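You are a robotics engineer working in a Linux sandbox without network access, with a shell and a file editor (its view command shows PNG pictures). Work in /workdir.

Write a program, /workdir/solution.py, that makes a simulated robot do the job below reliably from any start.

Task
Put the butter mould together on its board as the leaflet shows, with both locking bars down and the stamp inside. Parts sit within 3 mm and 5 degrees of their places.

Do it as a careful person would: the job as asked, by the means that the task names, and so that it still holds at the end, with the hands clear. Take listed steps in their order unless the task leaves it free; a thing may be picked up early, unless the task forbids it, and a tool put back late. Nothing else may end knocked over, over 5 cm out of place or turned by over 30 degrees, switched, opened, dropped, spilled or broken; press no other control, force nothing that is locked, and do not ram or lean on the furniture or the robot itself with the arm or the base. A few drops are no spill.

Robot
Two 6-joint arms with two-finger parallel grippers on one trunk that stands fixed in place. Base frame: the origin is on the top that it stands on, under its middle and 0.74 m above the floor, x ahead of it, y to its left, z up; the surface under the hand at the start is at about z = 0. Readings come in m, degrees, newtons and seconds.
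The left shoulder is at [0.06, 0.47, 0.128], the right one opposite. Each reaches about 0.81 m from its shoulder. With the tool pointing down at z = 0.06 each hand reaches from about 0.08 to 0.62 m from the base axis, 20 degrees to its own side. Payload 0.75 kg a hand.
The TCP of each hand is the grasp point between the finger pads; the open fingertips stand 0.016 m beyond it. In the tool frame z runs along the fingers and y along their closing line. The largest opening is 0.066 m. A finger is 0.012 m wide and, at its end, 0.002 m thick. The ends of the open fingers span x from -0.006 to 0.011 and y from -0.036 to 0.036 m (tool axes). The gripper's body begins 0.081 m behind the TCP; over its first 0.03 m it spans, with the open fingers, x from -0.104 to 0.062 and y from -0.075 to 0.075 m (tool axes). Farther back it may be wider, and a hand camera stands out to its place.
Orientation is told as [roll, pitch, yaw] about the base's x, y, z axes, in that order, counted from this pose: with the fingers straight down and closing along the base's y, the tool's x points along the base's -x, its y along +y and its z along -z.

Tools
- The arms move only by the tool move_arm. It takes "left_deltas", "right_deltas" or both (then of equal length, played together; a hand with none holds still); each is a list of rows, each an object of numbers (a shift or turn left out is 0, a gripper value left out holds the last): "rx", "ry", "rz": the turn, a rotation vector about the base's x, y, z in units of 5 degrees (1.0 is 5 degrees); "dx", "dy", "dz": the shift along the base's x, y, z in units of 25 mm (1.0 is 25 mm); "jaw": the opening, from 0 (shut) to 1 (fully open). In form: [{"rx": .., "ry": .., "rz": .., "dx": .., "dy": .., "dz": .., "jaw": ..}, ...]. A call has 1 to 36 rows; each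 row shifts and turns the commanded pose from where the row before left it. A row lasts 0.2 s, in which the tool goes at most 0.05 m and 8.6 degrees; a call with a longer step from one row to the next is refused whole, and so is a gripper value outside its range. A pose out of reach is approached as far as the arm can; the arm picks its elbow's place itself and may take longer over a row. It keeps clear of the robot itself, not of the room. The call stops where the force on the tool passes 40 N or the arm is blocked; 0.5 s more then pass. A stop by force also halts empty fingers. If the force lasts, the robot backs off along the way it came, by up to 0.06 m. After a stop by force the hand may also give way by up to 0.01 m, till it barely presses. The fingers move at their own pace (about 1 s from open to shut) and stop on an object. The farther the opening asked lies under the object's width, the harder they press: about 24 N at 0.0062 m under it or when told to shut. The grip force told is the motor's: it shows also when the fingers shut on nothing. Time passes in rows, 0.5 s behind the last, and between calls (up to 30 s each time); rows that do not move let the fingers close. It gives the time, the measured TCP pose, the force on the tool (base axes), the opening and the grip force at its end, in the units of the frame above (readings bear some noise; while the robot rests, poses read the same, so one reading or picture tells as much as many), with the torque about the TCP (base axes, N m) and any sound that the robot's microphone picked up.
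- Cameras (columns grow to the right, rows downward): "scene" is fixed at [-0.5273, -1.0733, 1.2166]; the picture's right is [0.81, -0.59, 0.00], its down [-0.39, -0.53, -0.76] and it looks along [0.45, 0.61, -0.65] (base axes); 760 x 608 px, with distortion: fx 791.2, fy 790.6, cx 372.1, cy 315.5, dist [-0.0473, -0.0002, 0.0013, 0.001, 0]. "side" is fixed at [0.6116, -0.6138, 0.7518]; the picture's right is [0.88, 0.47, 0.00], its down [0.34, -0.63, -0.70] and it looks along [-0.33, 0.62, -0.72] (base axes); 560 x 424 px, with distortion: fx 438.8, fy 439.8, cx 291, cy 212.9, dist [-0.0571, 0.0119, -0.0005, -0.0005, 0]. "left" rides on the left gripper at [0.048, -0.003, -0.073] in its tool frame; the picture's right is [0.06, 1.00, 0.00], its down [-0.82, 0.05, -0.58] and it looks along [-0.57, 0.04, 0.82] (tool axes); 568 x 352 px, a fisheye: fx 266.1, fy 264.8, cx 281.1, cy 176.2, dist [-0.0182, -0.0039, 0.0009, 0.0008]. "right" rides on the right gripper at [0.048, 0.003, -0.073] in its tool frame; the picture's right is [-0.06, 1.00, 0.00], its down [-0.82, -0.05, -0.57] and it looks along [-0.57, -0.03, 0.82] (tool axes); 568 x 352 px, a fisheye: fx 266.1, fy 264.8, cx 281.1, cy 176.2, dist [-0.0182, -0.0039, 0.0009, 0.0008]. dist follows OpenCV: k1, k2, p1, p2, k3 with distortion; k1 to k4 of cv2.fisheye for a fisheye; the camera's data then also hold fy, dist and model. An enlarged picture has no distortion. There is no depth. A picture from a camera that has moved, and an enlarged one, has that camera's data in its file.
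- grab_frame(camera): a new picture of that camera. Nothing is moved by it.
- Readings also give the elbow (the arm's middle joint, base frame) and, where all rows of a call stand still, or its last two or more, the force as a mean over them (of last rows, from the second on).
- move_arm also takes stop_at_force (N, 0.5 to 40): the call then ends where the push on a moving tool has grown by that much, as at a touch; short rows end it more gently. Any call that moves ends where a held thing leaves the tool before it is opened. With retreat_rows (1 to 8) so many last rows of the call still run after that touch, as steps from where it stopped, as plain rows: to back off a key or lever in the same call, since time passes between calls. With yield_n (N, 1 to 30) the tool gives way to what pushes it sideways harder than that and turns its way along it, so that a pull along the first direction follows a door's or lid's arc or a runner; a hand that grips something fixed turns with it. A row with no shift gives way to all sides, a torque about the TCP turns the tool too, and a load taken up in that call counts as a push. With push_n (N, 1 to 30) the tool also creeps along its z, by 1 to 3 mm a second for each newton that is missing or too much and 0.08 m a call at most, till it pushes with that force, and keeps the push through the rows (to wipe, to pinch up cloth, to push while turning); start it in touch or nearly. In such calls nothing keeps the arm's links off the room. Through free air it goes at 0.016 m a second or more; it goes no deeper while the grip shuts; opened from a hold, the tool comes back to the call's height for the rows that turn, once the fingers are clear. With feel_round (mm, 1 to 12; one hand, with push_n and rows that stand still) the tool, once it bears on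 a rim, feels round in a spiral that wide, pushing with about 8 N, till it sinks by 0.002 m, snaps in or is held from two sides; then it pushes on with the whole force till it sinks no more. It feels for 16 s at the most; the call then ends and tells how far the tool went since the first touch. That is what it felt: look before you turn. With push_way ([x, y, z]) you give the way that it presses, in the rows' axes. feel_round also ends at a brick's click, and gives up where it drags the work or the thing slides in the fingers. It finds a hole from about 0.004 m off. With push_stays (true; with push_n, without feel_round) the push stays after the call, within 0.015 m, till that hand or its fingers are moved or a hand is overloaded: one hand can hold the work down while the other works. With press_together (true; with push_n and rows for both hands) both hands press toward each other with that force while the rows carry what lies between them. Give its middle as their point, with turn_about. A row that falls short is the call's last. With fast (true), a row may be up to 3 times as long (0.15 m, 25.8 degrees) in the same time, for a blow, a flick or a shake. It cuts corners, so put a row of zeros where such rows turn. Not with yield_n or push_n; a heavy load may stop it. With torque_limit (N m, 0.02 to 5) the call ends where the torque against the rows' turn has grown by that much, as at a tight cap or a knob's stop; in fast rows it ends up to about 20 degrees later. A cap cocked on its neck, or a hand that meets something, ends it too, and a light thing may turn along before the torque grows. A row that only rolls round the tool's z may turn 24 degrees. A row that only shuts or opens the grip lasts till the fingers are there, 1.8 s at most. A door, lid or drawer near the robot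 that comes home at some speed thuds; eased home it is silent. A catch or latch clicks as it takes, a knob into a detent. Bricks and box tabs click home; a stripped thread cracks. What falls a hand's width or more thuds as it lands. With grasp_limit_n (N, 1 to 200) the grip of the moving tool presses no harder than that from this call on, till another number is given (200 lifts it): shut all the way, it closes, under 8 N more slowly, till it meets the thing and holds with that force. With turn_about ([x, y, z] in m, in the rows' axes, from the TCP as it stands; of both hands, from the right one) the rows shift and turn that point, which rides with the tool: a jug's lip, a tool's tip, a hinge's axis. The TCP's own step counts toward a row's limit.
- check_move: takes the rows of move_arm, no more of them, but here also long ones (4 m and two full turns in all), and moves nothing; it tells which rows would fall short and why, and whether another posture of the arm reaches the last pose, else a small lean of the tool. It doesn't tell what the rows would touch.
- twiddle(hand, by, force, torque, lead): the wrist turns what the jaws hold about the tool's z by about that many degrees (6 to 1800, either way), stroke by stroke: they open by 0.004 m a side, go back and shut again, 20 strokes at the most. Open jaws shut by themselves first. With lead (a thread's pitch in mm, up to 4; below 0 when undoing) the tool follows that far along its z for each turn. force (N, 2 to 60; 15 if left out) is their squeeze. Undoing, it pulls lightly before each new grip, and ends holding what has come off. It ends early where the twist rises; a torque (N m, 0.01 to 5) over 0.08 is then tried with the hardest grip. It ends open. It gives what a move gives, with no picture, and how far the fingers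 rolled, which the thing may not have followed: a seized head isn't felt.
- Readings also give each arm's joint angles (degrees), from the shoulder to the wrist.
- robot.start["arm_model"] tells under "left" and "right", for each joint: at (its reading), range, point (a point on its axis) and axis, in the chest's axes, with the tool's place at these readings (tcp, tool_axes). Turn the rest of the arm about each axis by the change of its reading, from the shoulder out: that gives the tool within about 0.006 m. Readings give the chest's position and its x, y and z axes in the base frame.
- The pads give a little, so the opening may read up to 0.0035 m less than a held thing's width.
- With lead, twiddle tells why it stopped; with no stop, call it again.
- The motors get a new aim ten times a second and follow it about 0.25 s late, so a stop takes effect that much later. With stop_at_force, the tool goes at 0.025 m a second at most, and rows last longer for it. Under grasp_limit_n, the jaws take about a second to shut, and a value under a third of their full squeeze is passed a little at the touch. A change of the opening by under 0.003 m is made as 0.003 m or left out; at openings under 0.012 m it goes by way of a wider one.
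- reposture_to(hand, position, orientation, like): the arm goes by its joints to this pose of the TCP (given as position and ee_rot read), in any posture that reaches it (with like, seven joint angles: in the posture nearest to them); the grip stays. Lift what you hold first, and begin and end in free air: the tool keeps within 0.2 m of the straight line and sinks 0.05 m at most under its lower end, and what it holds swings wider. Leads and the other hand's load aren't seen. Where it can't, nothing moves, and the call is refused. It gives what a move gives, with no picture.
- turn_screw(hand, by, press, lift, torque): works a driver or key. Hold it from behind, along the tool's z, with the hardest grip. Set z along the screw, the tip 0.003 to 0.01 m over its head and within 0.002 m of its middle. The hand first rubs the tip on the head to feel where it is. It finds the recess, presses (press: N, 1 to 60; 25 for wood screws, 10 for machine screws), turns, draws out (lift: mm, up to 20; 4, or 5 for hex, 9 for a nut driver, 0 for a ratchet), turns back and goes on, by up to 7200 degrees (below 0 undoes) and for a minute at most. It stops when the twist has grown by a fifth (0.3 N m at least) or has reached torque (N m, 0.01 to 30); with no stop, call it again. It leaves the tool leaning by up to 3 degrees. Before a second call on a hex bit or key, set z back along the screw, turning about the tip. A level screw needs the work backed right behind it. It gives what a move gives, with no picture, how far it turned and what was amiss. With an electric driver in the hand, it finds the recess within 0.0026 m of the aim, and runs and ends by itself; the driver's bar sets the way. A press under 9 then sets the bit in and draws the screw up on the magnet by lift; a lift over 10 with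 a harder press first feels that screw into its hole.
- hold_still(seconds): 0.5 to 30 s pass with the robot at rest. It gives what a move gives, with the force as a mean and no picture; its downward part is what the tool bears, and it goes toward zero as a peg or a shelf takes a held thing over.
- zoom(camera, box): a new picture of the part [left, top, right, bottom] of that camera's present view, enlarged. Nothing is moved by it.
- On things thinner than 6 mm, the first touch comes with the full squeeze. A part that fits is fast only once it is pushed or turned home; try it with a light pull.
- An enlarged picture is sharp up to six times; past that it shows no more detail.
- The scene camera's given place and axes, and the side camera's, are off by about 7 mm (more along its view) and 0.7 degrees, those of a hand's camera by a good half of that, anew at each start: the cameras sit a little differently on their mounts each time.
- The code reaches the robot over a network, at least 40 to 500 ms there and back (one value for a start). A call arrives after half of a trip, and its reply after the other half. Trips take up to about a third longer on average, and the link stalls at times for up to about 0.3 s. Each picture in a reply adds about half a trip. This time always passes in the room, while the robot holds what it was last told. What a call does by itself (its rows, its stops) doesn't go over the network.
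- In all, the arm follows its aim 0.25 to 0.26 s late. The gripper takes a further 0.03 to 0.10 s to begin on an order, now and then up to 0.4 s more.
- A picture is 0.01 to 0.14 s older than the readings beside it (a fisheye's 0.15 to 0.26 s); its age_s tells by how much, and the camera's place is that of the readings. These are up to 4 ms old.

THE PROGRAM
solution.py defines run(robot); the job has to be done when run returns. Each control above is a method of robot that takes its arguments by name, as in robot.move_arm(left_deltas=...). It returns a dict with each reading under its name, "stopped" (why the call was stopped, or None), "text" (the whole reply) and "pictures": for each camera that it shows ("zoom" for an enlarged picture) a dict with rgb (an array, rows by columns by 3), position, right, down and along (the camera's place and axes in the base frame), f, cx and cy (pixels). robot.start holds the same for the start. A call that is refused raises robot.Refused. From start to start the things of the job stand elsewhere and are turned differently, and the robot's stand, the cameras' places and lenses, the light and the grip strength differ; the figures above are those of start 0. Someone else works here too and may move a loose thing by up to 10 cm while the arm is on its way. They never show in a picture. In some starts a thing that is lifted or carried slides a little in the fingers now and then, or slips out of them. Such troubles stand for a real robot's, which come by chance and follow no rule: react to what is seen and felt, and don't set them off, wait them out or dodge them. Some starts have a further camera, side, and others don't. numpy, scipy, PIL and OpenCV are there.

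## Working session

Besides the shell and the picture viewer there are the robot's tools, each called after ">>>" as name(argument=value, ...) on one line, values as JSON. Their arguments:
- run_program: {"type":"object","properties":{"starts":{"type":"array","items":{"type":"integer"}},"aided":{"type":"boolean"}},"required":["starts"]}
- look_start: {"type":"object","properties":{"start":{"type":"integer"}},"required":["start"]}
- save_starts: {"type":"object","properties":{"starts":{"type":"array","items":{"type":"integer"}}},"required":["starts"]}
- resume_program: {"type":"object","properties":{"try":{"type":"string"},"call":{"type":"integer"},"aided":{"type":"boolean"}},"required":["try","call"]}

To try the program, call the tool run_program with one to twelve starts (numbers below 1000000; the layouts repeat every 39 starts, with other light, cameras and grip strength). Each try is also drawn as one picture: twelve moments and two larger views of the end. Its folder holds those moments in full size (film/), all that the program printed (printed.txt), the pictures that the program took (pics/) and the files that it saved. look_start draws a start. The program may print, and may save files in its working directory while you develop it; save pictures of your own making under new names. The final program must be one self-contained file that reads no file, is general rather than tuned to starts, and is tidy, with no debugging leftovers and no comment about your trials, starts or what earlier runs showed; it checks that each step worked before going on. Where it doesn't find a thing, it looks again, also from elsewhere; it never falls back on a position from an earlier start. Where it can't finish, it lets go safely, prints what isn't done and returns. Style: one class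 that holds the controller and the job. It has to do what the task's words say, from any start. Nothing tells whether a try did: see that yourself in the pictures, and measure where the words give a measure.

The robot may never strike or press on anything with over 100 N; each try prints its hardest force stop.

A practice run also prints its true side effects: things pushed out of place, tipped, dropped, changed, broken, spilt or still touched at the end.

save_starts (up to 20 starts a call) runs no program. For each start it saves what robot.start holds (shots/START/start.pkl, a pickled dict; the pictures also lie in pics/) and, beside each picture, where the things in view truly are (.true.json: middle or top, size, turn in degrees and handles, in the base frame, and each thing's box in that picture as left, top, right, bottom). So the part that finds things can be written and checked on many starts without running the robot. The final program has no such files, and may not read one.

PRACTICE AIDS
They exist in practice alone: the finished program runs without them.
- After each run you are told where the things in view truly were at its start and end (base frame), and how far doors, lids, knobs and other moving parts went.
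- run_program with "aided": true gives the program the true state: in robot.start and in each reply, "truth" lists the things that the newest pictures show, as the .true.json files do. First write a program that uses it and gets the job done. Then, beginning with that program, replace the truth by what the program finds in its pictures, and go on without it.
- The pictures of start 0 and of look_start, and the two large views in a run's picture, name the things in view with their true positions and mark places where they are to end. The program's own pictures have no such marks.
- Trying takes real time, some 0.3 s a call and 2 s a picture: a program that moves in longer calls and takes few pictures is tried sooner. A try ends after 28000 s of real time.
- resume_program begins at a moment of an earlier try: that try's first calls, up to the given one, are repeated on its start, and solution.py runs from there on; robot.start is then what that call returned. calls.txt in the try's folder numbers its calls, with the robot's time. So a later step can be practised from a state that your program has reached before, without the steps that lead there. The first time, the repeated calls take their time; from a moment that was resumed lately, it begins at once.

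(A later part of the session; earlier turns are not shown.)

View /workdir/lay0.png

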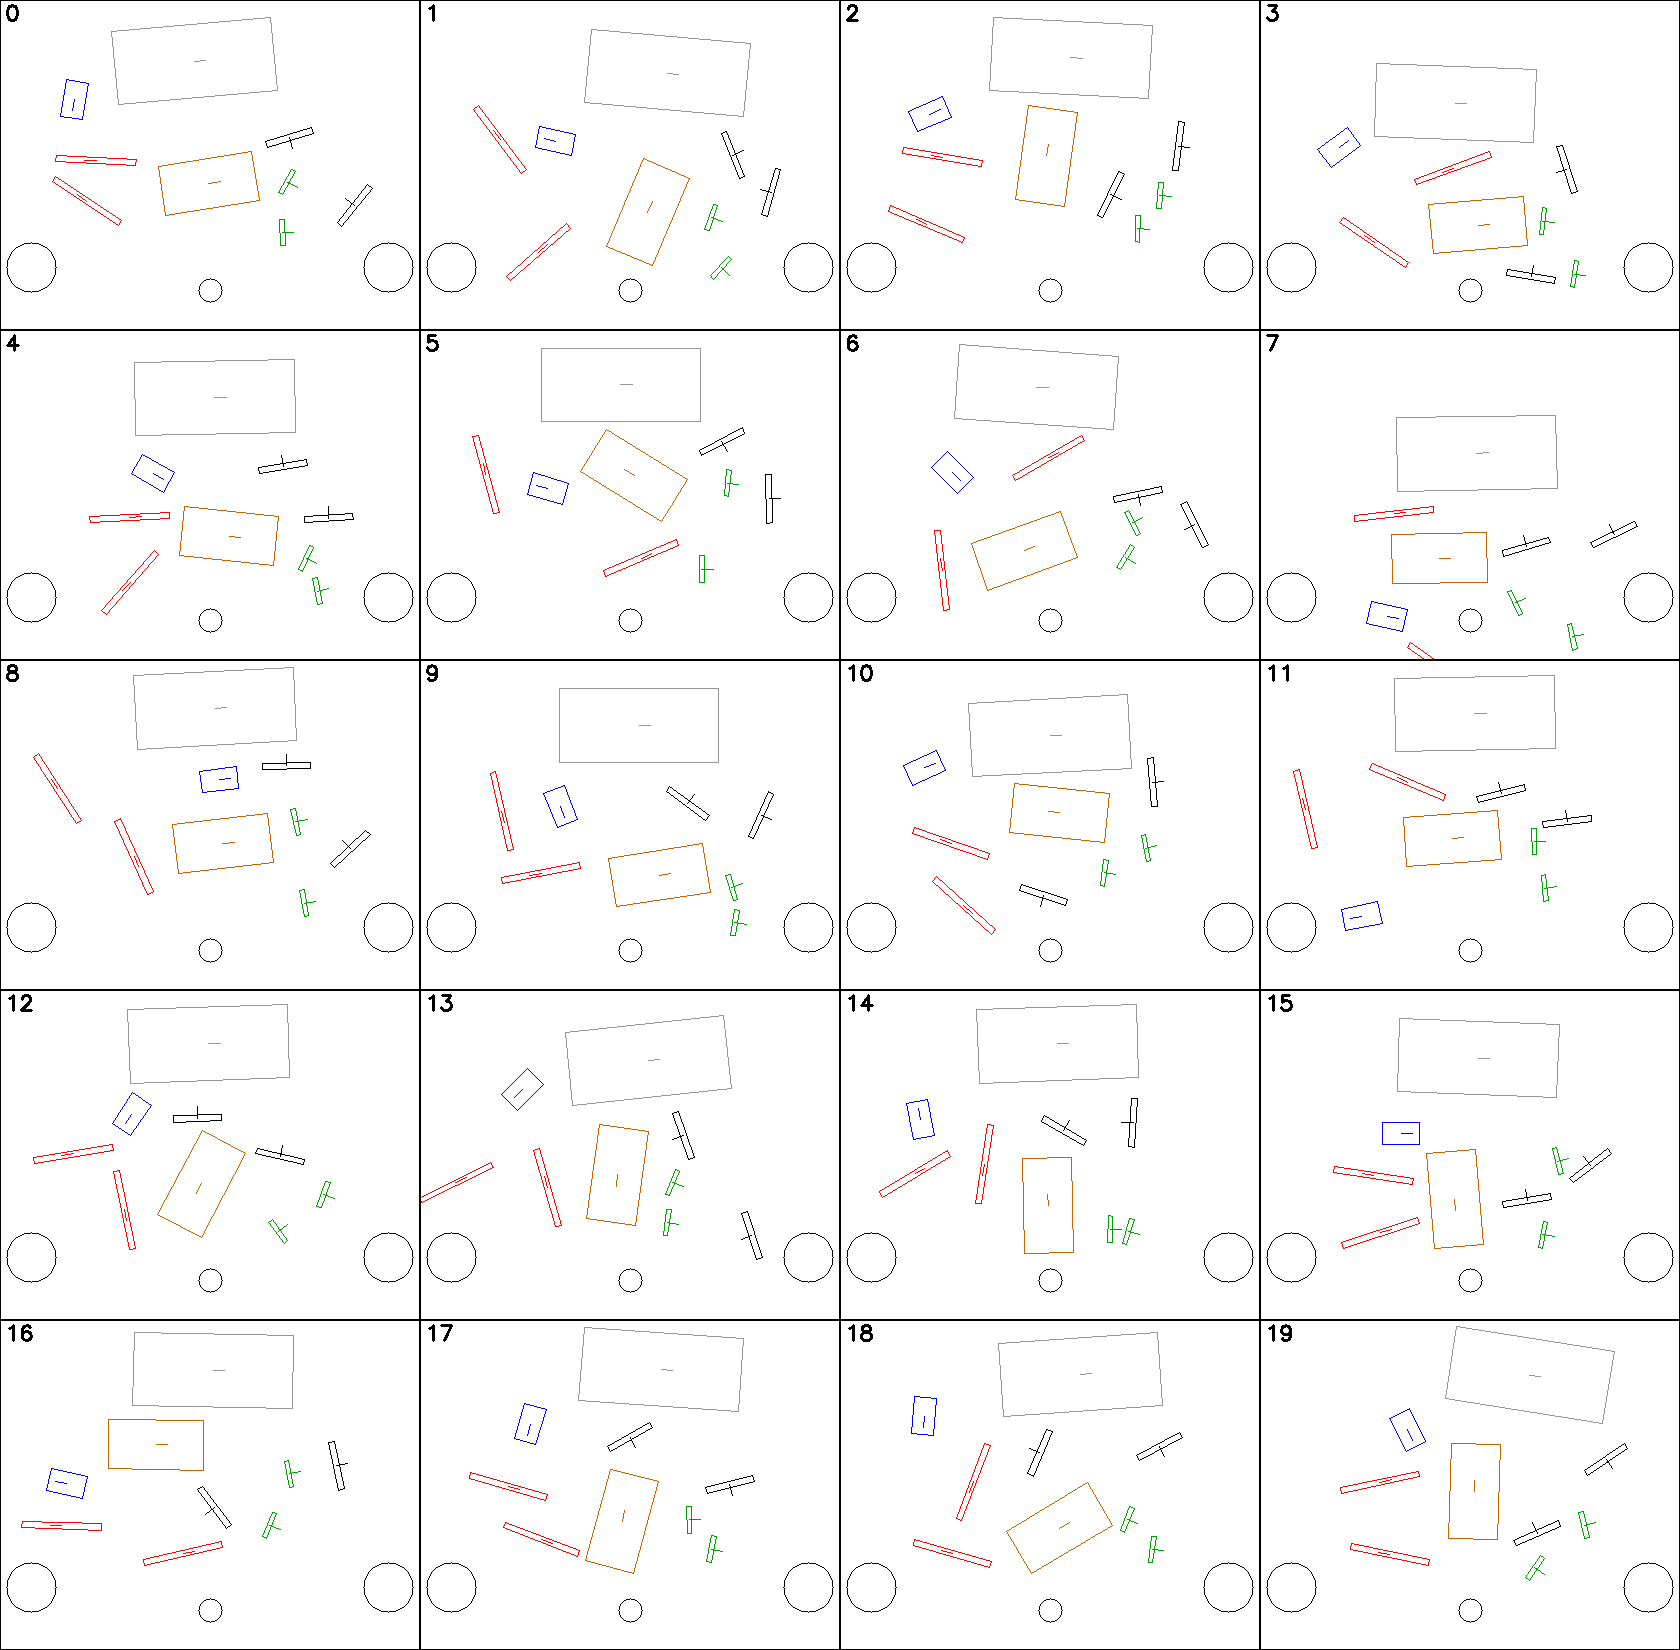

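View /workdir/lay1.png

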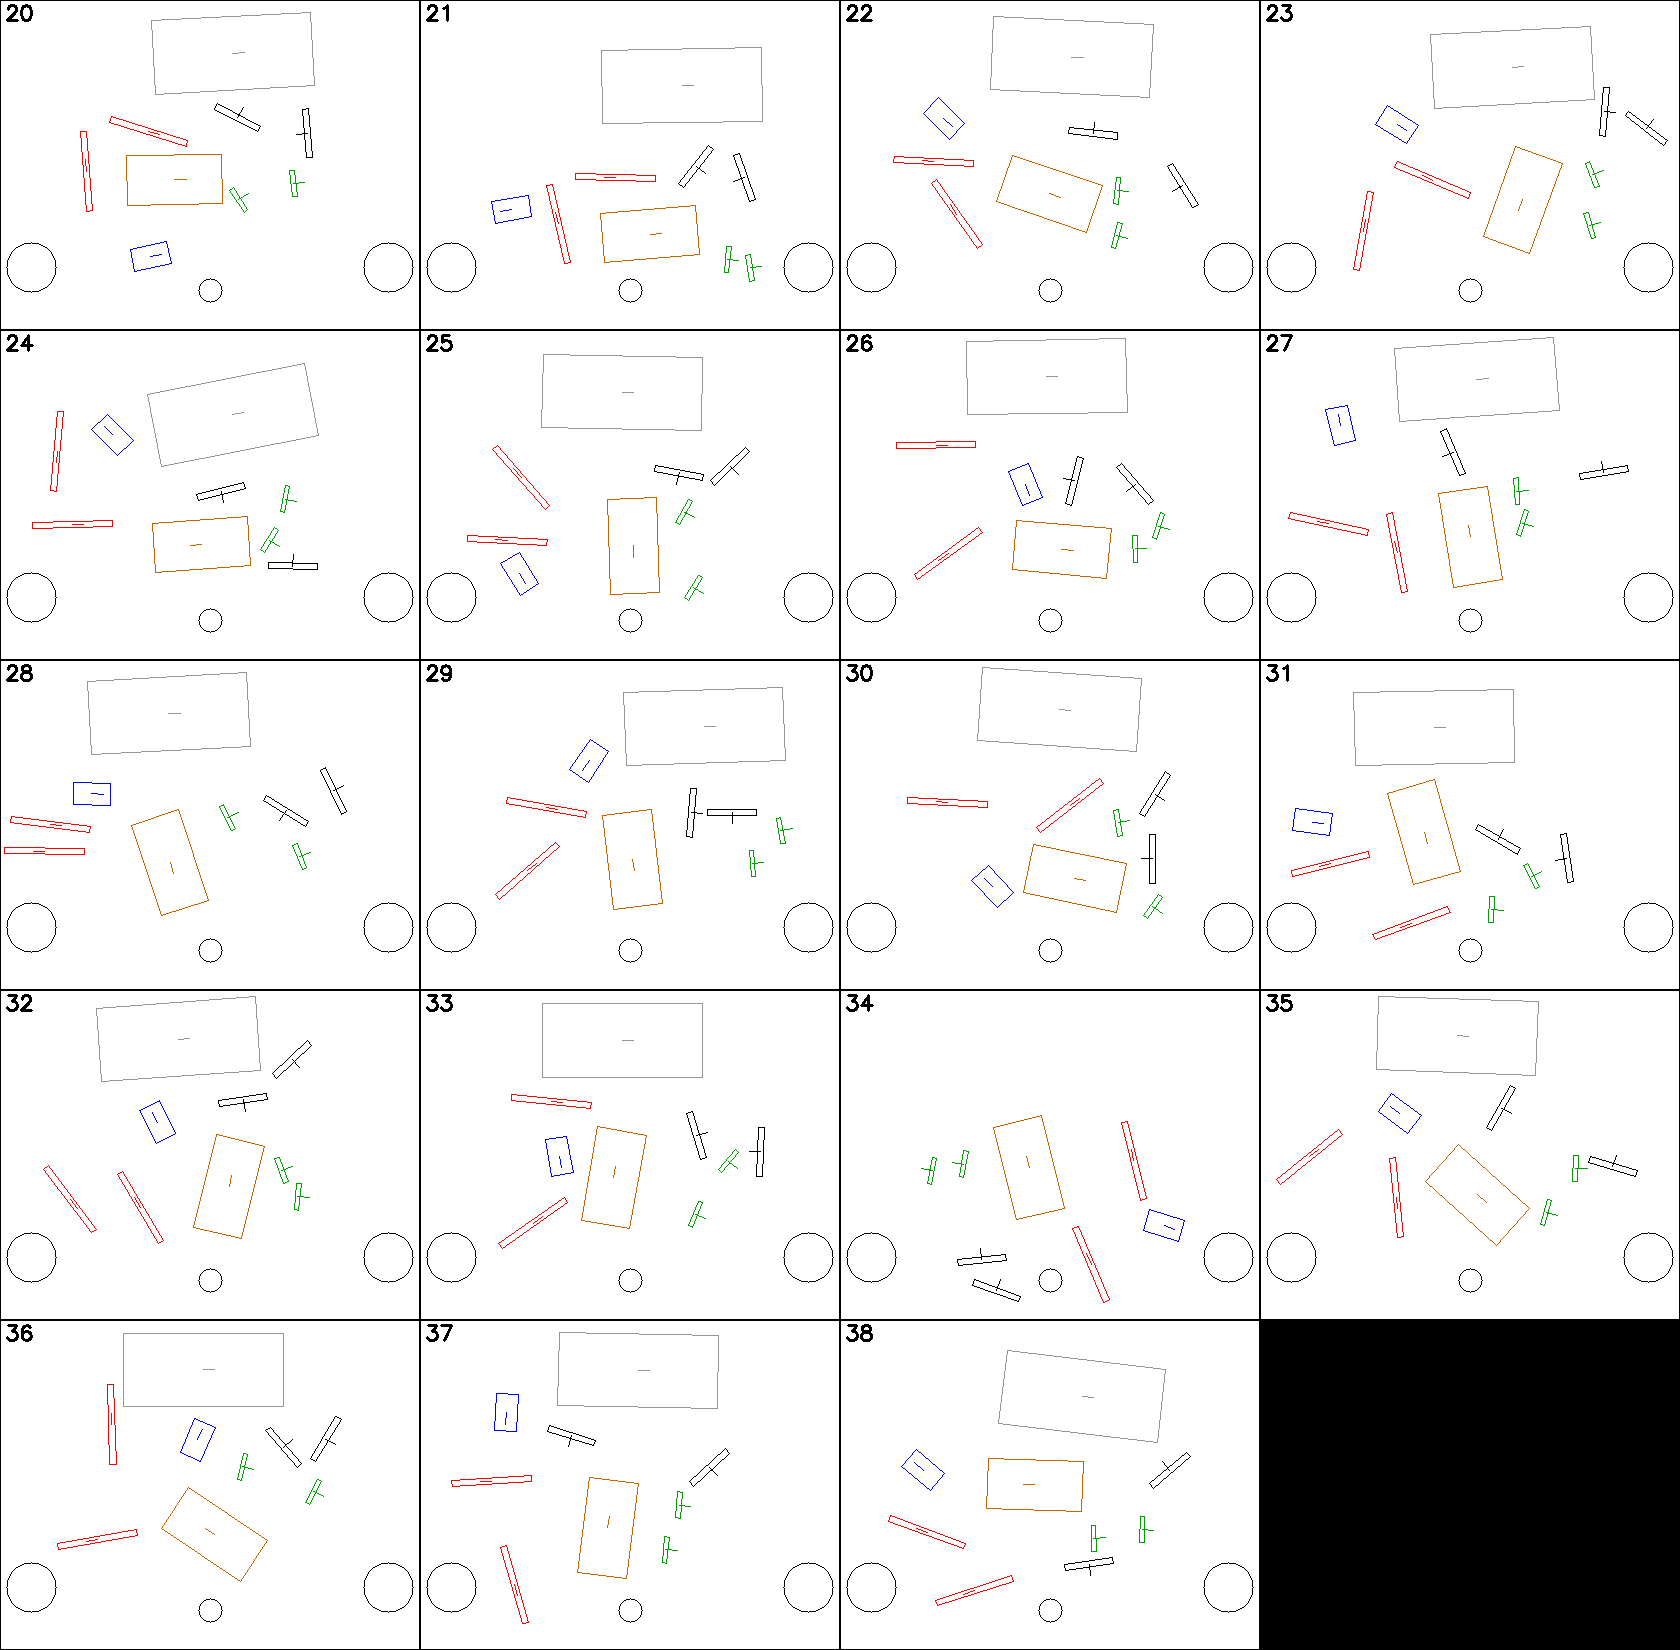

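```bash
cd /workdir; cat > mont.py <<'E'
import sys,cv2,numpy as np
def mont(files,out,cols,w=None,labels=None):
    ims=[cv2.imread(f) if isinstance(f,str) else f for f in files]
    if w: ims=[cv2.resize(i,(w,int(i.shape[0]*w/i.shape[1])),interpolation=cv2.INTER_AREA if w<i.shape[1] else cv2.INTER_CUBIC) for i in ims]
    H=max(i.shape[0] for i in ims);W=max(i.shape[1] for i in ims)
    rows=(len(ims)+cols-1)//cols
    o=np.zeros((rows*H,cols*W,3),np.uint8)
    for k,i in enumerate(ims):
        i=i.copy()
        if labels: cv2.putText(i,str(labels[k]),(5,20),0,0.6,(0,255,255),2)
        o[k//cols*H:k//cols*H+i.shape[0],k%cols*W:k%cols*W+i.shape[1]]=i
    cv2.imwrite(out,o)
if __name__=='__main__':
    mont(sys.argv[4:],sys.argv[1],int(sys.argv[2]),int(sys.argv[3]) or None,[f.split('/')[-1][:-4] for f in sys.argv[4:]])
E
python3 -c "
from mont import *
for k in range(2):
    r=list(range(k*20,min(39,k*20+20)))
    mont([f'shots/{s}/pics/000_scene.png' for s in r],f'm{k}.png',5,400,r)
"
```

```text
(no output)
```

View /workdir/m0.png

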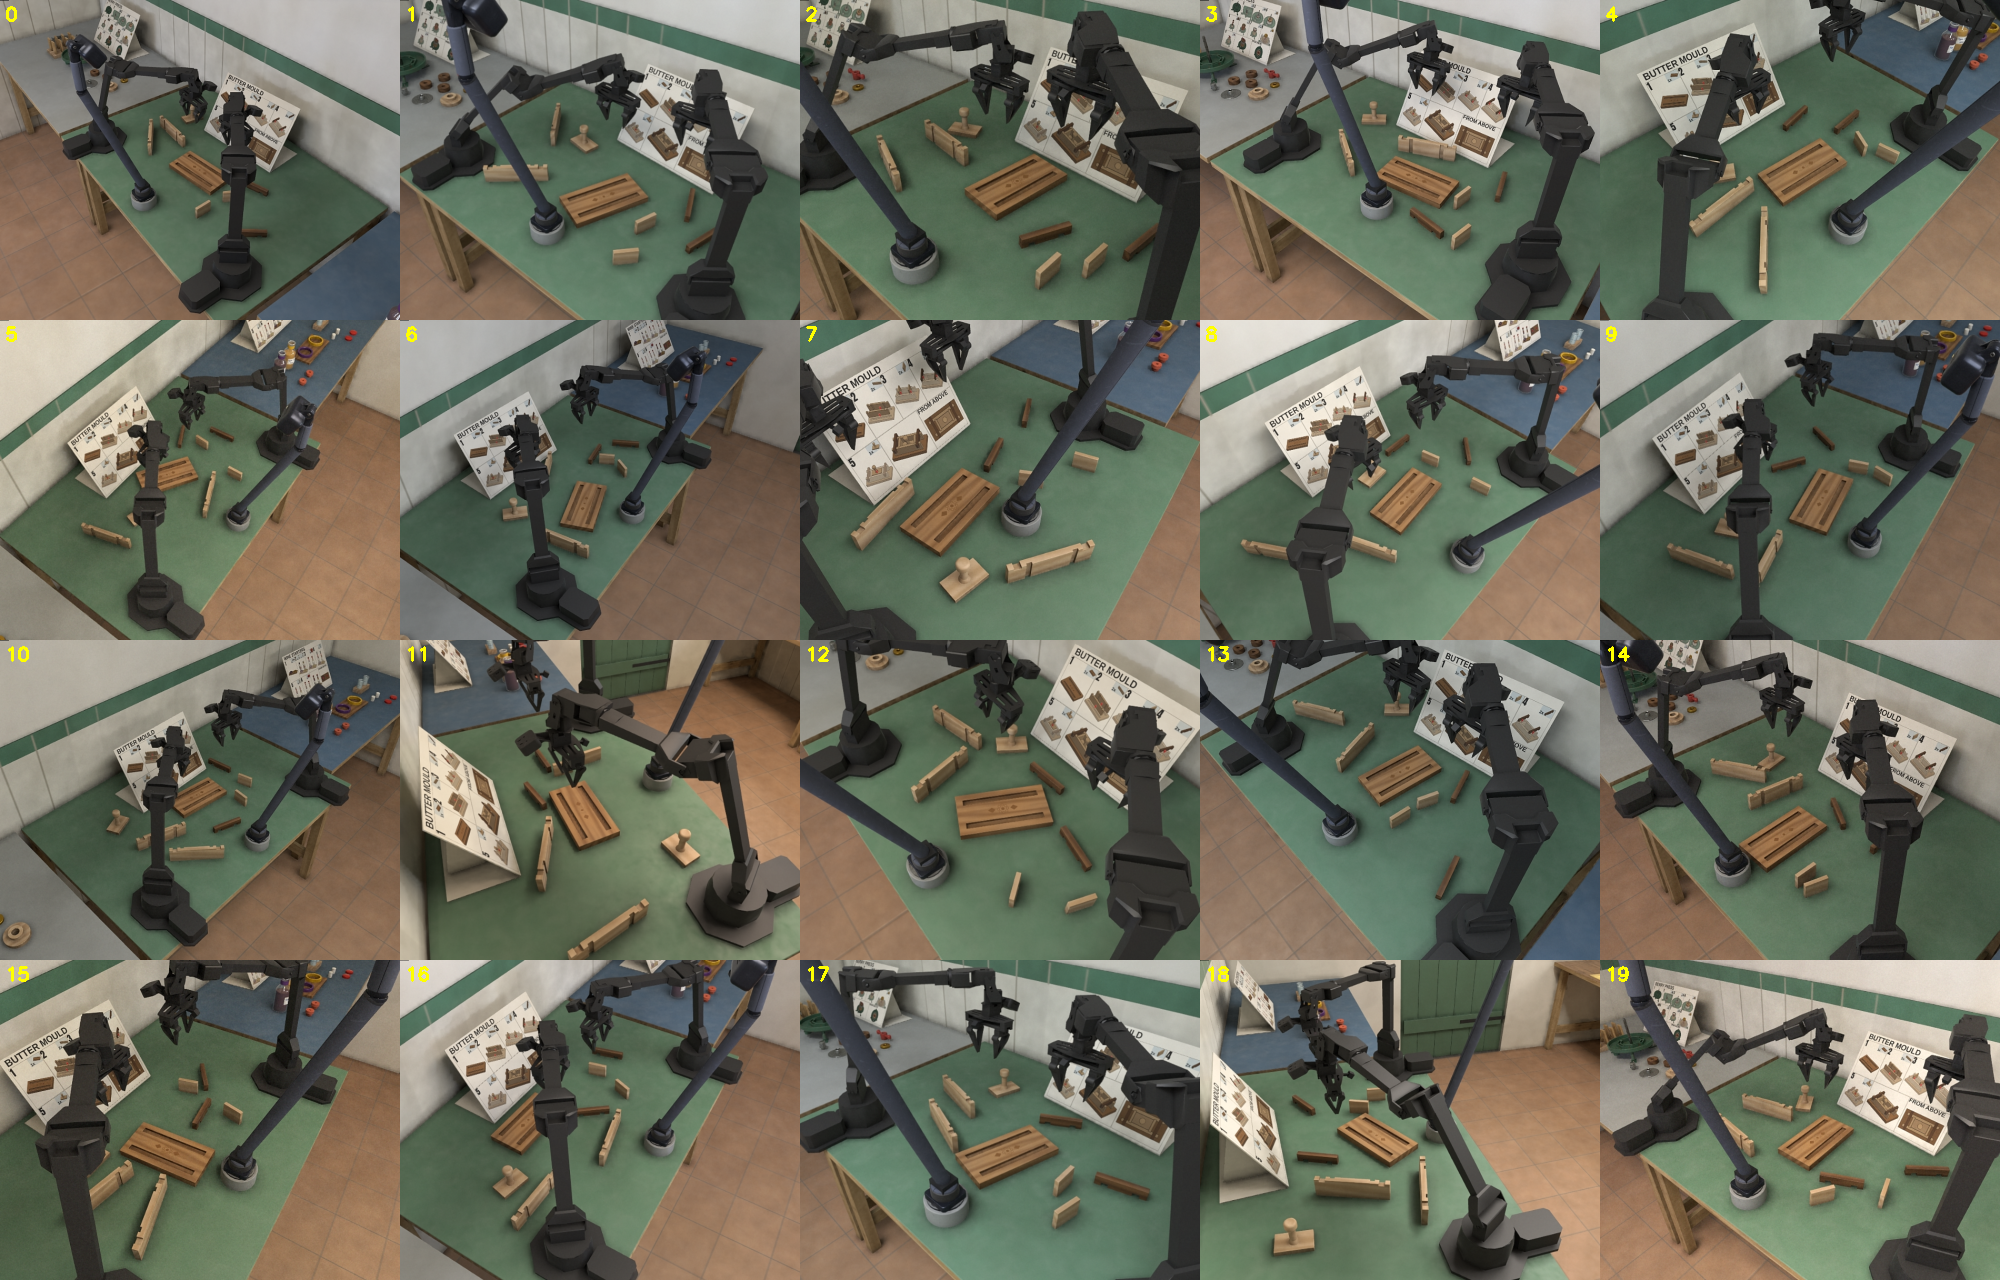

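View /workdir/m1.png

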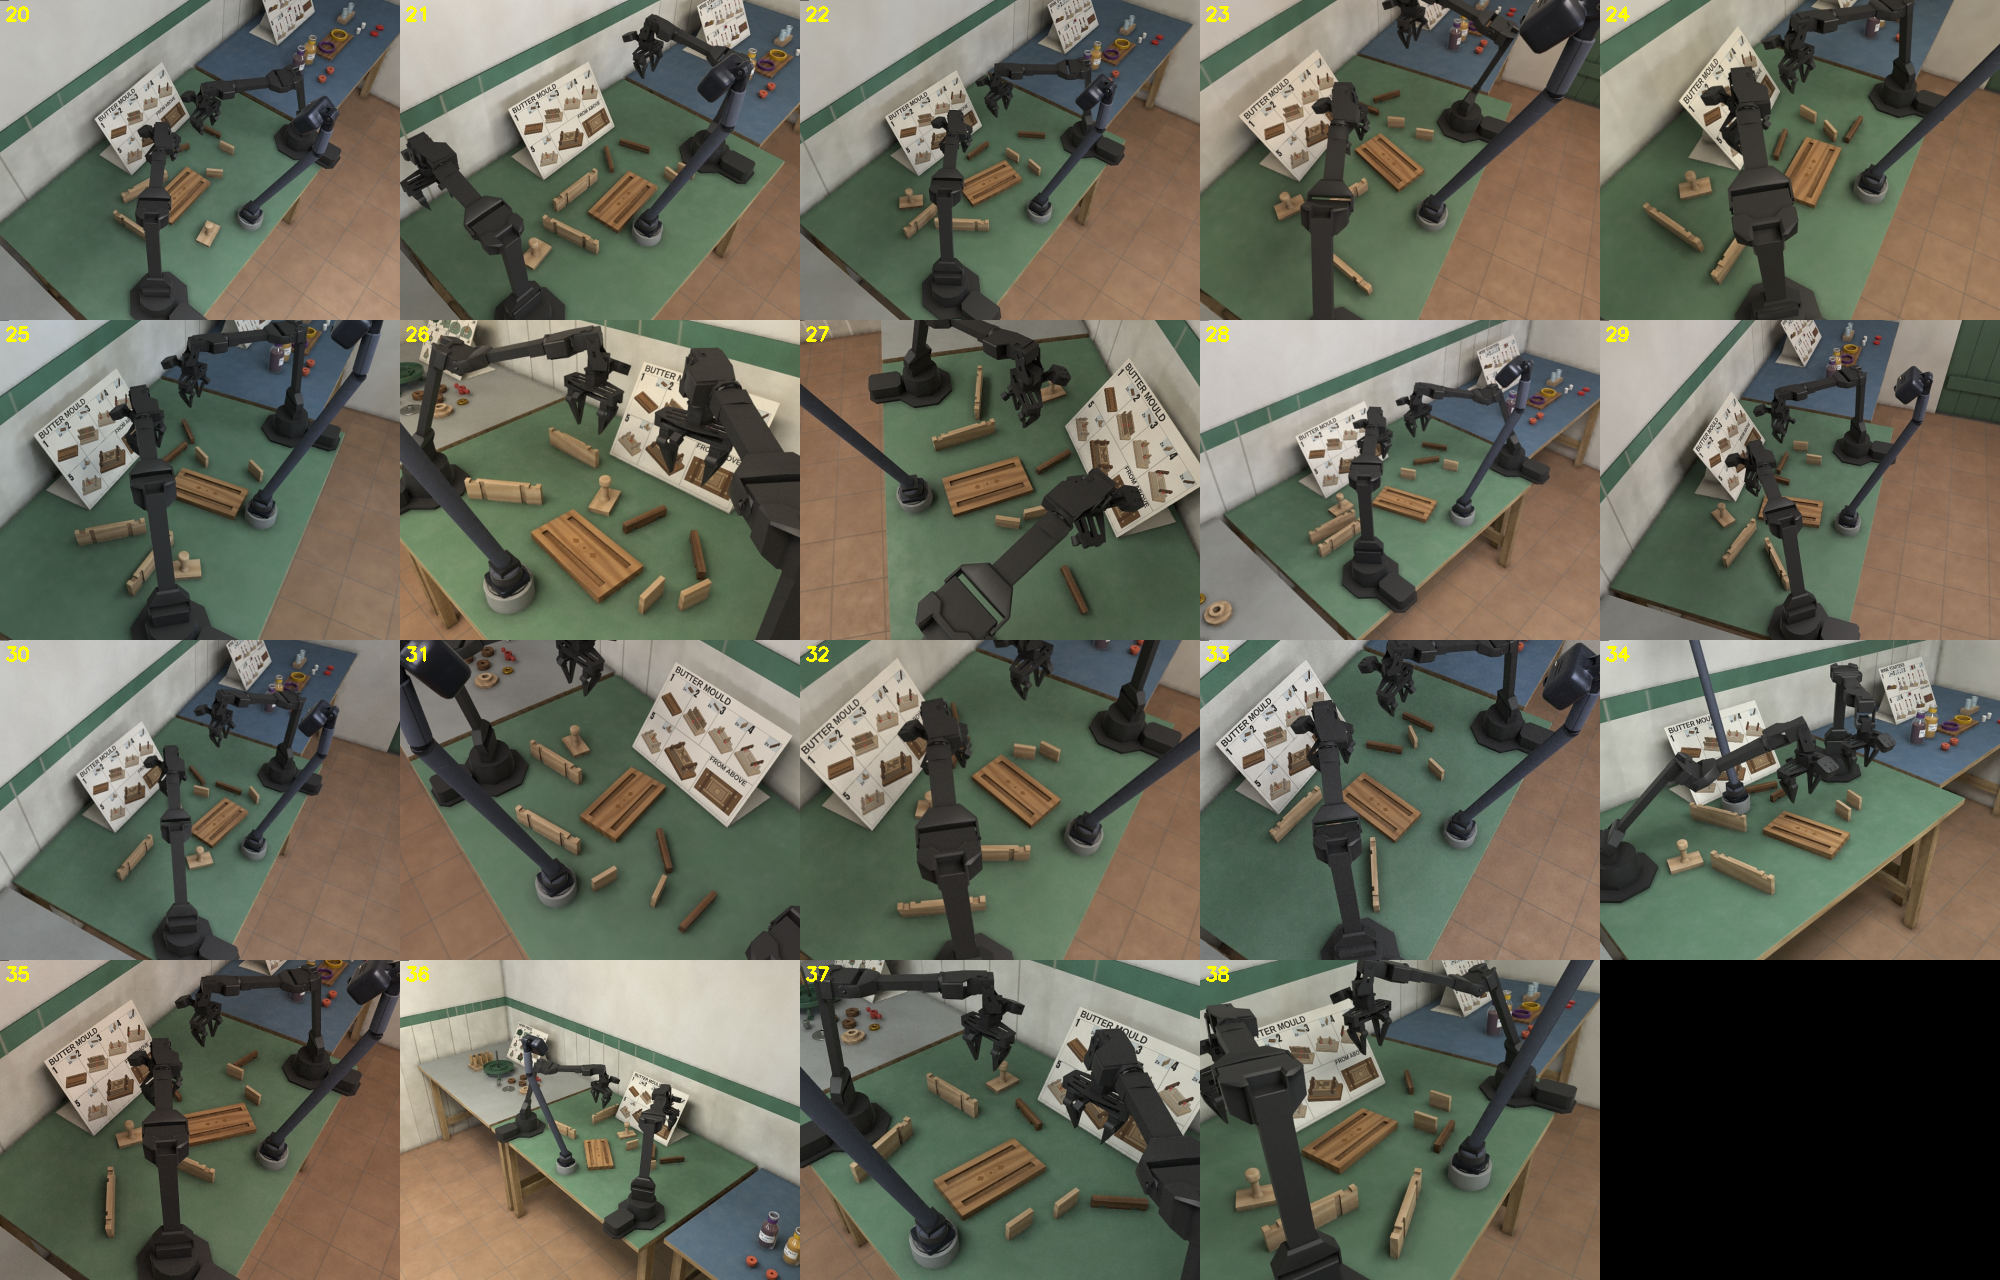

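```bash
cd /workdir; cat > solution.py <<'E'
import numpy as np, pickle
from PIL import Image
def run(robot):
    s=robot.start
    print(s.keys())
    print(s['truth'])
    T=s['truth']
    for cam in ('scene','side'):
        things=T[cam] if isinstance(T,dict) and cam in T else None
        print(cam,things)
    def z(cam,box):
        r=robot.zoom(camera=cam,box=box)
        print(box,r['text'],{k:(v if k!='rgb' else v.shape) for k,v in r['pictures']['zoom'].items()})
    z('scene',[440,40,750,360])
    z('scene',[470,60,620,200])
    z('scene',[570,110,740,260])
    z('scene',[440,150,610,310])
    z('scene',[540,200,700,350])
    z('scene',[340,230,520,390])
    z('scene',[230,150,380,290])
    z('scene',[210,300,360,410])
    z('scene',[460,350,620,560])
E
```

```text
(no output)
```

>>> run_program(starts=[31], aided=true)

```text
start 31: the program ran to its end; ended at 1 s after 9 calls; force stops 0; side effects: none; picture: runs/004_start31/film.png
truly, at the start (base frame, m): mould board middle [0.31, 0.121, 0.011], turned -164.0 degrees; grooved mould side middle [0.07, 0.154, 0.03], turned 110.0 degrees; mould end middle [0.106, -0.057, 0.026], turned -92.0 degrees; notched locking bar middle [0.241, -0.255, 0.014], turned 99.0 degrees; grooved mould side middle [0.227, 0.367, 0.03], turned 104.0 degrees; mould end middle [0.194, -0.162, 0.026], turned -63.0 degrees; notched locking bar middle [0.291, -0.074, 0.014], turned -30.0 degrees; butter stamp middle [0.336, 0.415, 0.042], turned -98.0 degrees; mould leaflet middle [0.586, 0.094, 0.133], turned -89.0 degrees
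truly, at the end (base frame, m): mould board middle [0.31, 0.121, 0.011], turned -164.0 degrees; grooved mould side middle [0.07, 0.154, 0.03], turned 110.0 degrees; mould end middle [0.106, -0.057, 0.026], turned -92.0 degrees; notched locking bar middle [0.241, -0.255, 0.014], turned 99.0 degrees; grooved mould side middle [0.227, 0.367, 0.03], turned 104.0 degrees; mould end middle [0.194, -0.162, 0.026], turned -63.0 degrees; notched locking bar middle [0.291, -0.074, 0.014], turned -30.0 degrees; butter stamp middle [0.336, 0.415, 0.042], turned -98.0 degrees; mould leaflet middle [0.586, 0.094, 0.133], turned -89.0 degrees
t': array([ 0.8163, -0.5776,  0.    ]), 'down': array([-0.4449, -0.6288, -0.6377]), 'along': array([ 0.3683,  0.5205, -0.7703]), 'f': 3329.9, 'cx': -360.5, 'cy': 1098.9, 'age_s': 0.039, 'rgb': (607, 760, 3)}
[570, 110, 740, 260] 3.97 times; it has an f, cx and cy of its own {'position': array([-0.207 , -0.4669,  0.9371]), 'right': array([ 0.8163, -0.5776,  0.    ]), 'down': array([-0.4449, -0.6288, -0.6377]), 'along': array([ 0.3683,  0.5205, -0.7703]), 'f': 3106.1, 'cx': -752.7, 'cy': 827.9, 'age_s': 0.035, 'rgb': (607, 760, 3)}
[440, 150, 610, 310] 3.76 times; it has an f, cx and cy of its own {'position': array([-0.207 , -0.4669,  0.9371]), 'right': array([ 0.8163, -0.5776,  0.    ]), 'down': array([-0.4449, -0.6288, -0.6377]), 'along': array([ 0.3683,  0.5205, -0.7703]), 'f': 2946.0, 'cx': -197.8, 'cy': 627.2, 'age_s': 0.041, 'rgb': (607, 760, 3)}
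[540, 200, 700, 350] 4.01 times; it has an f, cx and cy of its own {'position': array([-0.207 , -0.4669,  0.9371]), 'right': array([ 0.8163, -0.5776,  0.    ]), 'down': array([-0.4449, -0.6288, -0.6377]), 'along': array([ 0.3683,  0.5205, -0.7703]), 'f': 3137.8, 'cx': -619.3, 'cy': 467.9, 'age_s': 0.037, 'rgb': (607, 760, 3)}
[340, 230, 520, 390] 3.78 times; it has an f, cx and cy of its own {'position': array([-0.207 , -0.4669,  0.9371]), 'right': array([ 0.8163, -0.5776,  0.    ]), 'down': array([-0.4449, -0.6288, -0.6377]), 'along': array([ 0.3683,  0.5205, -0.7703]), 'f': 2963.4, 'cx': 160.4, 'cy': 324.5, 'age_s': 0.034, 'rgb': (607, 760, 3)}
[230, 150, 380, 290] 4.31 times; it has an f, cx and cy of its own {'position': array([-0.207 , -0.4669,  0.9371]), 'right': array([ 0.8163, -0.5776,  0.    ]), 'down': array([-0.4449, -0.6288, -0.6377]), 'along': array([ 0.3683,  0.5205, -0.7703]), 'f': 3372.5, 'cx': 670.3, 'cy': 716.6, 'age_s': 0.03, 'rgb': (607, 760, 3)}
[210, 300, 360, 410] 5.05 times; it has an f, cx and cy of its own {'position': array([-0.207 , -0.4669,  0.9371]), 'right': array([ 0.8163, -0.5776,  0.    ]), 'down': array([-0.4449, -0.6288, -0.6377]), 'along': array([ 0.3683,  0.5205, -0.7703]), 'f': 3955.1, 'cx': 820.9, 'cy': 103.3, 'age_s': 0.036, 'rgb': (607, 760, 3)}
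[460, 350, 620, 560] 2.86 times; it has an f, cx and cy of its own {'position': array([-0.207 , -0.4669,  0.9371]), 'right': array([ 0.8163, -0.5776,  0.    ]), 'down': array([-0.4449, -0.6288, -0.6377]), 'along': array([ 0.3683,  0.5205, -0.7703]), 'f': 2242.9, 'cx': -103.6, 'cy': -99.0, 'age_s': 0.019, 'rgb': (607, 760, 3)}
```

```bash
cd /workdir; ls runs/004_start31 runs/004_start31/pics; head -c 1500 runs/004_start31/printed.txt; cat runs/004_start31/calls.txt; python3 mont.py m.png 2 0 runs/004_start31/pics/00[2-5]_zoom.png;  python3 mont.py m2.png 2 0 runs/004_start31/pics/00[6-9]_zoom.png
```

```text
runs/004_start31:
calls.txt
film
film.png
pics
printed.txt
solution.py

runs/004_start31/pics:
000_left.json
000_left.png
000_right.json
000_right.png
000_scene.json
000_scene.png
000_side.json
000_side.png
001_zoom.json
001_zoom.png
002_zoom.json
002_zoom.png
003_zoom.json
003_zoom.png
004_zoom.json
004_zoom.png
005_zoom.json
005_zoom.png
006_zoom.json
006_zoom.png
007_zoom.json
007_zoom.png
008_zoom.json
008_zoom.png
009_zoom.json
009_zoom.png
dict_keys(['stopped', 'text', 't', 'left_position', 'left_ee_rot', 'left_wrist_force', 'left_torque', 'left_grip_width', 'left_grip_force', 'left_joint angles', 'left_elbow', 'right_position', 'right_ee_rot', 'right_wrist_force', 'right_torque', 'right_grip_width', 'right_grip_force', 'right_joint angles', 'right_elbow', 'chest position', 'chest axes', 'truth', 'pictures', 'arm_model'])
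[{'name': 'mould board', 'centre': [0.31, 0.121, 0.011], 'size': [0.25, 0.13, 0.022], 'yaw': -164.0, 'tilt': 0, 'foot_top_z': [0.0, 0.022]}, {'name': 'grooved mould side', 'centre': [0.07, 0.154, 0.03], 'size': [0.21, 0.016, 0.06], 'yaw': 110.0, 'tilt': 0, 'foot_top_z': [0.0, 0.06]}, {'name': 'mould end', 'centre': [0.106, -0.057, 0.026], 'size': [0.012, 0.069, 0.052], 'yaw': -92.0, 'tilt': 0, 'foot_top_z': [0.0, 0.052]}, {'name': 'notched locking bar', 'centre': [0.241, -0.255, 0.014], 'size': [0.016, 0.128, 0.028], 'yaw': 99.0, 'tilt': 0, 'foot_top_z': [0.0, 0.028]}, {'name': 'grooved mould side', 'centre': [0.227, 0.367, 0.03], 'size': [0.21, 0.016, 0.06], 'yaw': 104.0, 'tilt': 0, 'foot_top_z': [0.0, 0.06]}, {'name': 'mould end', 'centre': [0.194, -0.162, 0.026], 'size': [0.012, 0.069, 0.052], 'yaw': -63.0, 'tilt': 0, 'foot_top_z': [0.0, 0.052]}, {'name': 'notched locking bar', 'centre': [0.291, -0.074, 0.014], 'size': [0.016, 0.128, 0.028], 'yaw': -30.0, 'tilt': 0, 'foot_top_z': [0.0, 0.028]}, {'name': 'butter stamp', 'centre': [0.336, 0.415, 0.042], 'size': [0.097, 0.058, 0.084], 'yaw': -1 0.1 s zoom
2 0.2 s zoom
3 0.4 s zoom
4 0.5 s zoom
5 0.6 s zoom
6 0.8 s zoom
7 0.9 s zoom
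8 1.0 s zoom
9 1.2 s zoom
```

View /workdir/m.png

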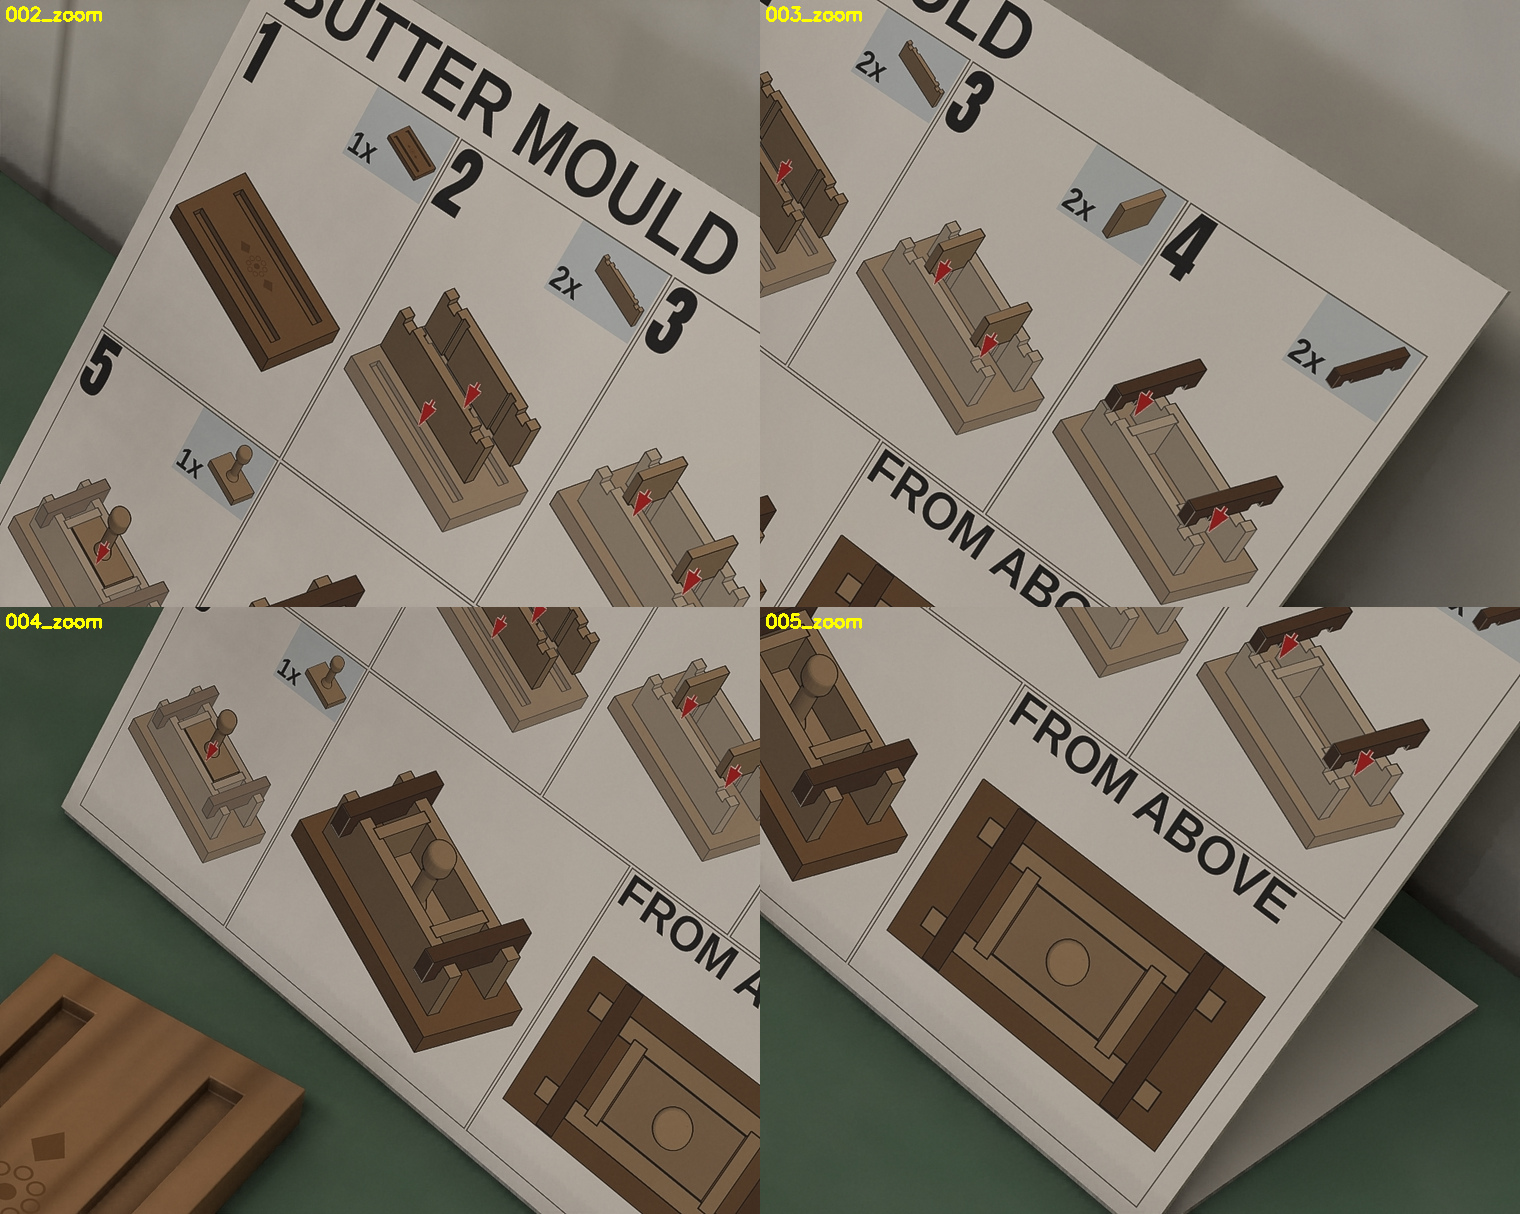

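View /workdir/m2.png

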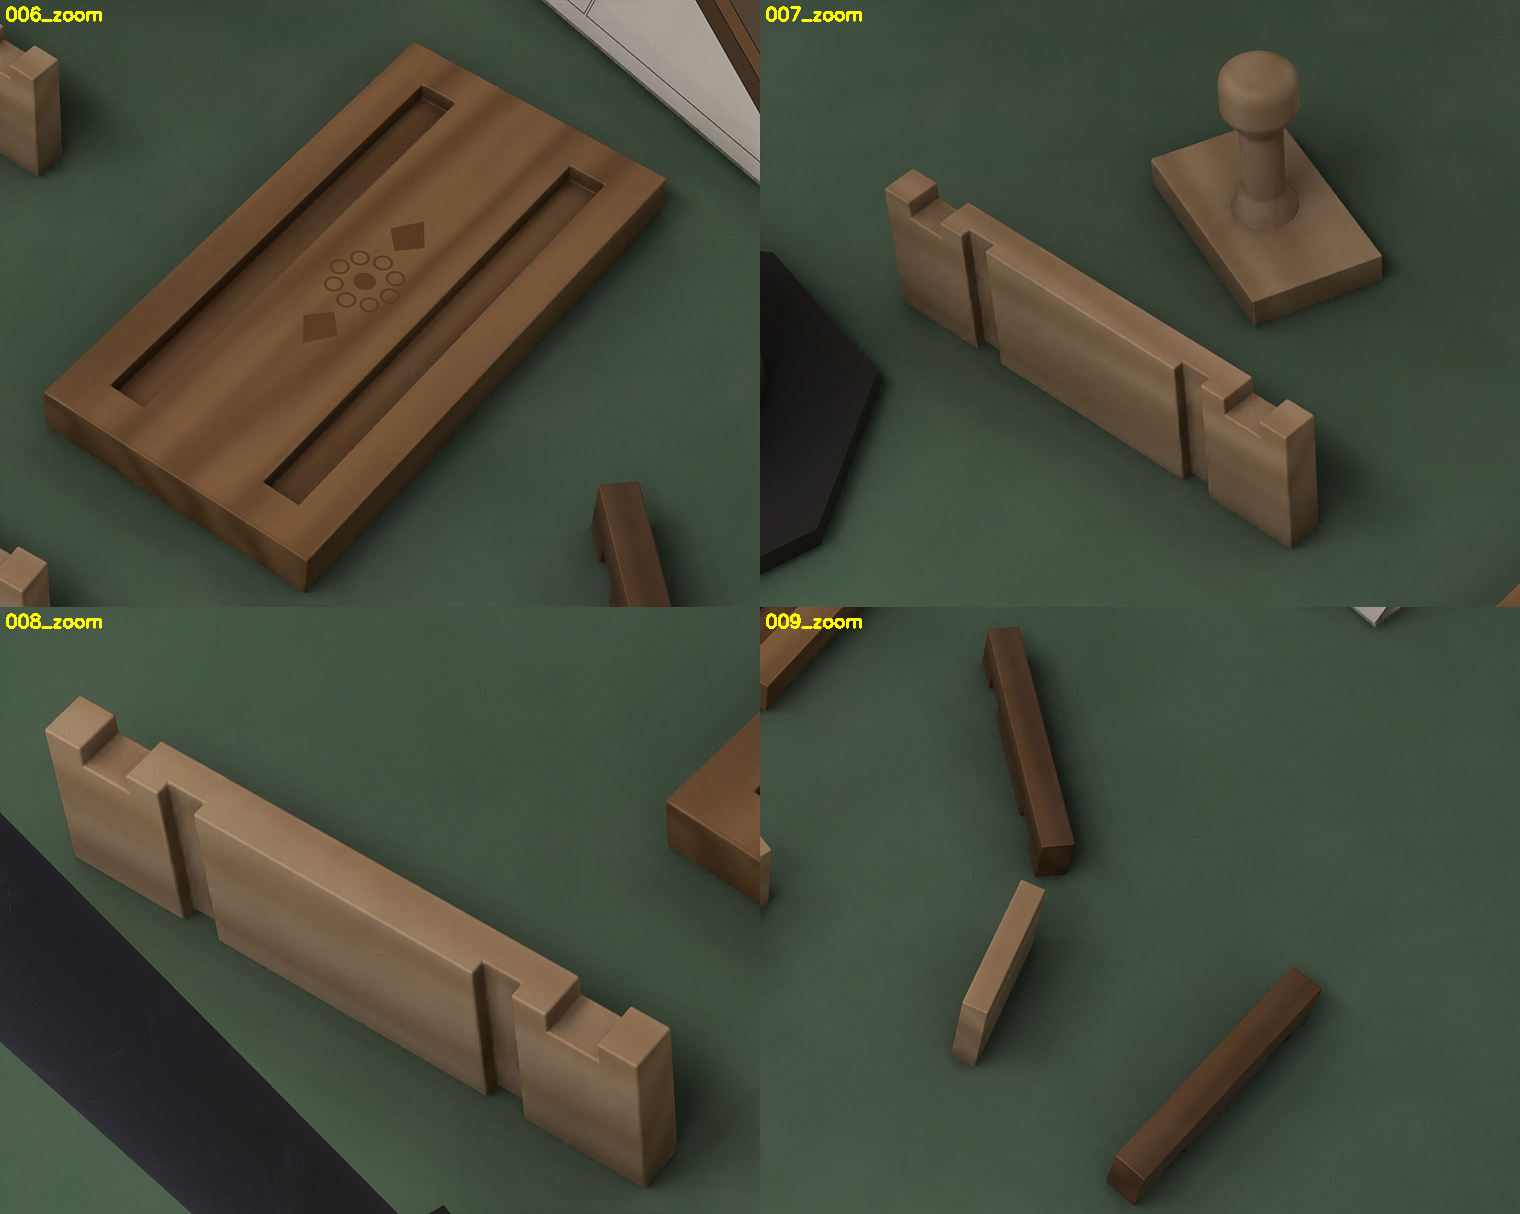

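View /workdir/runs/004_start31/film.png

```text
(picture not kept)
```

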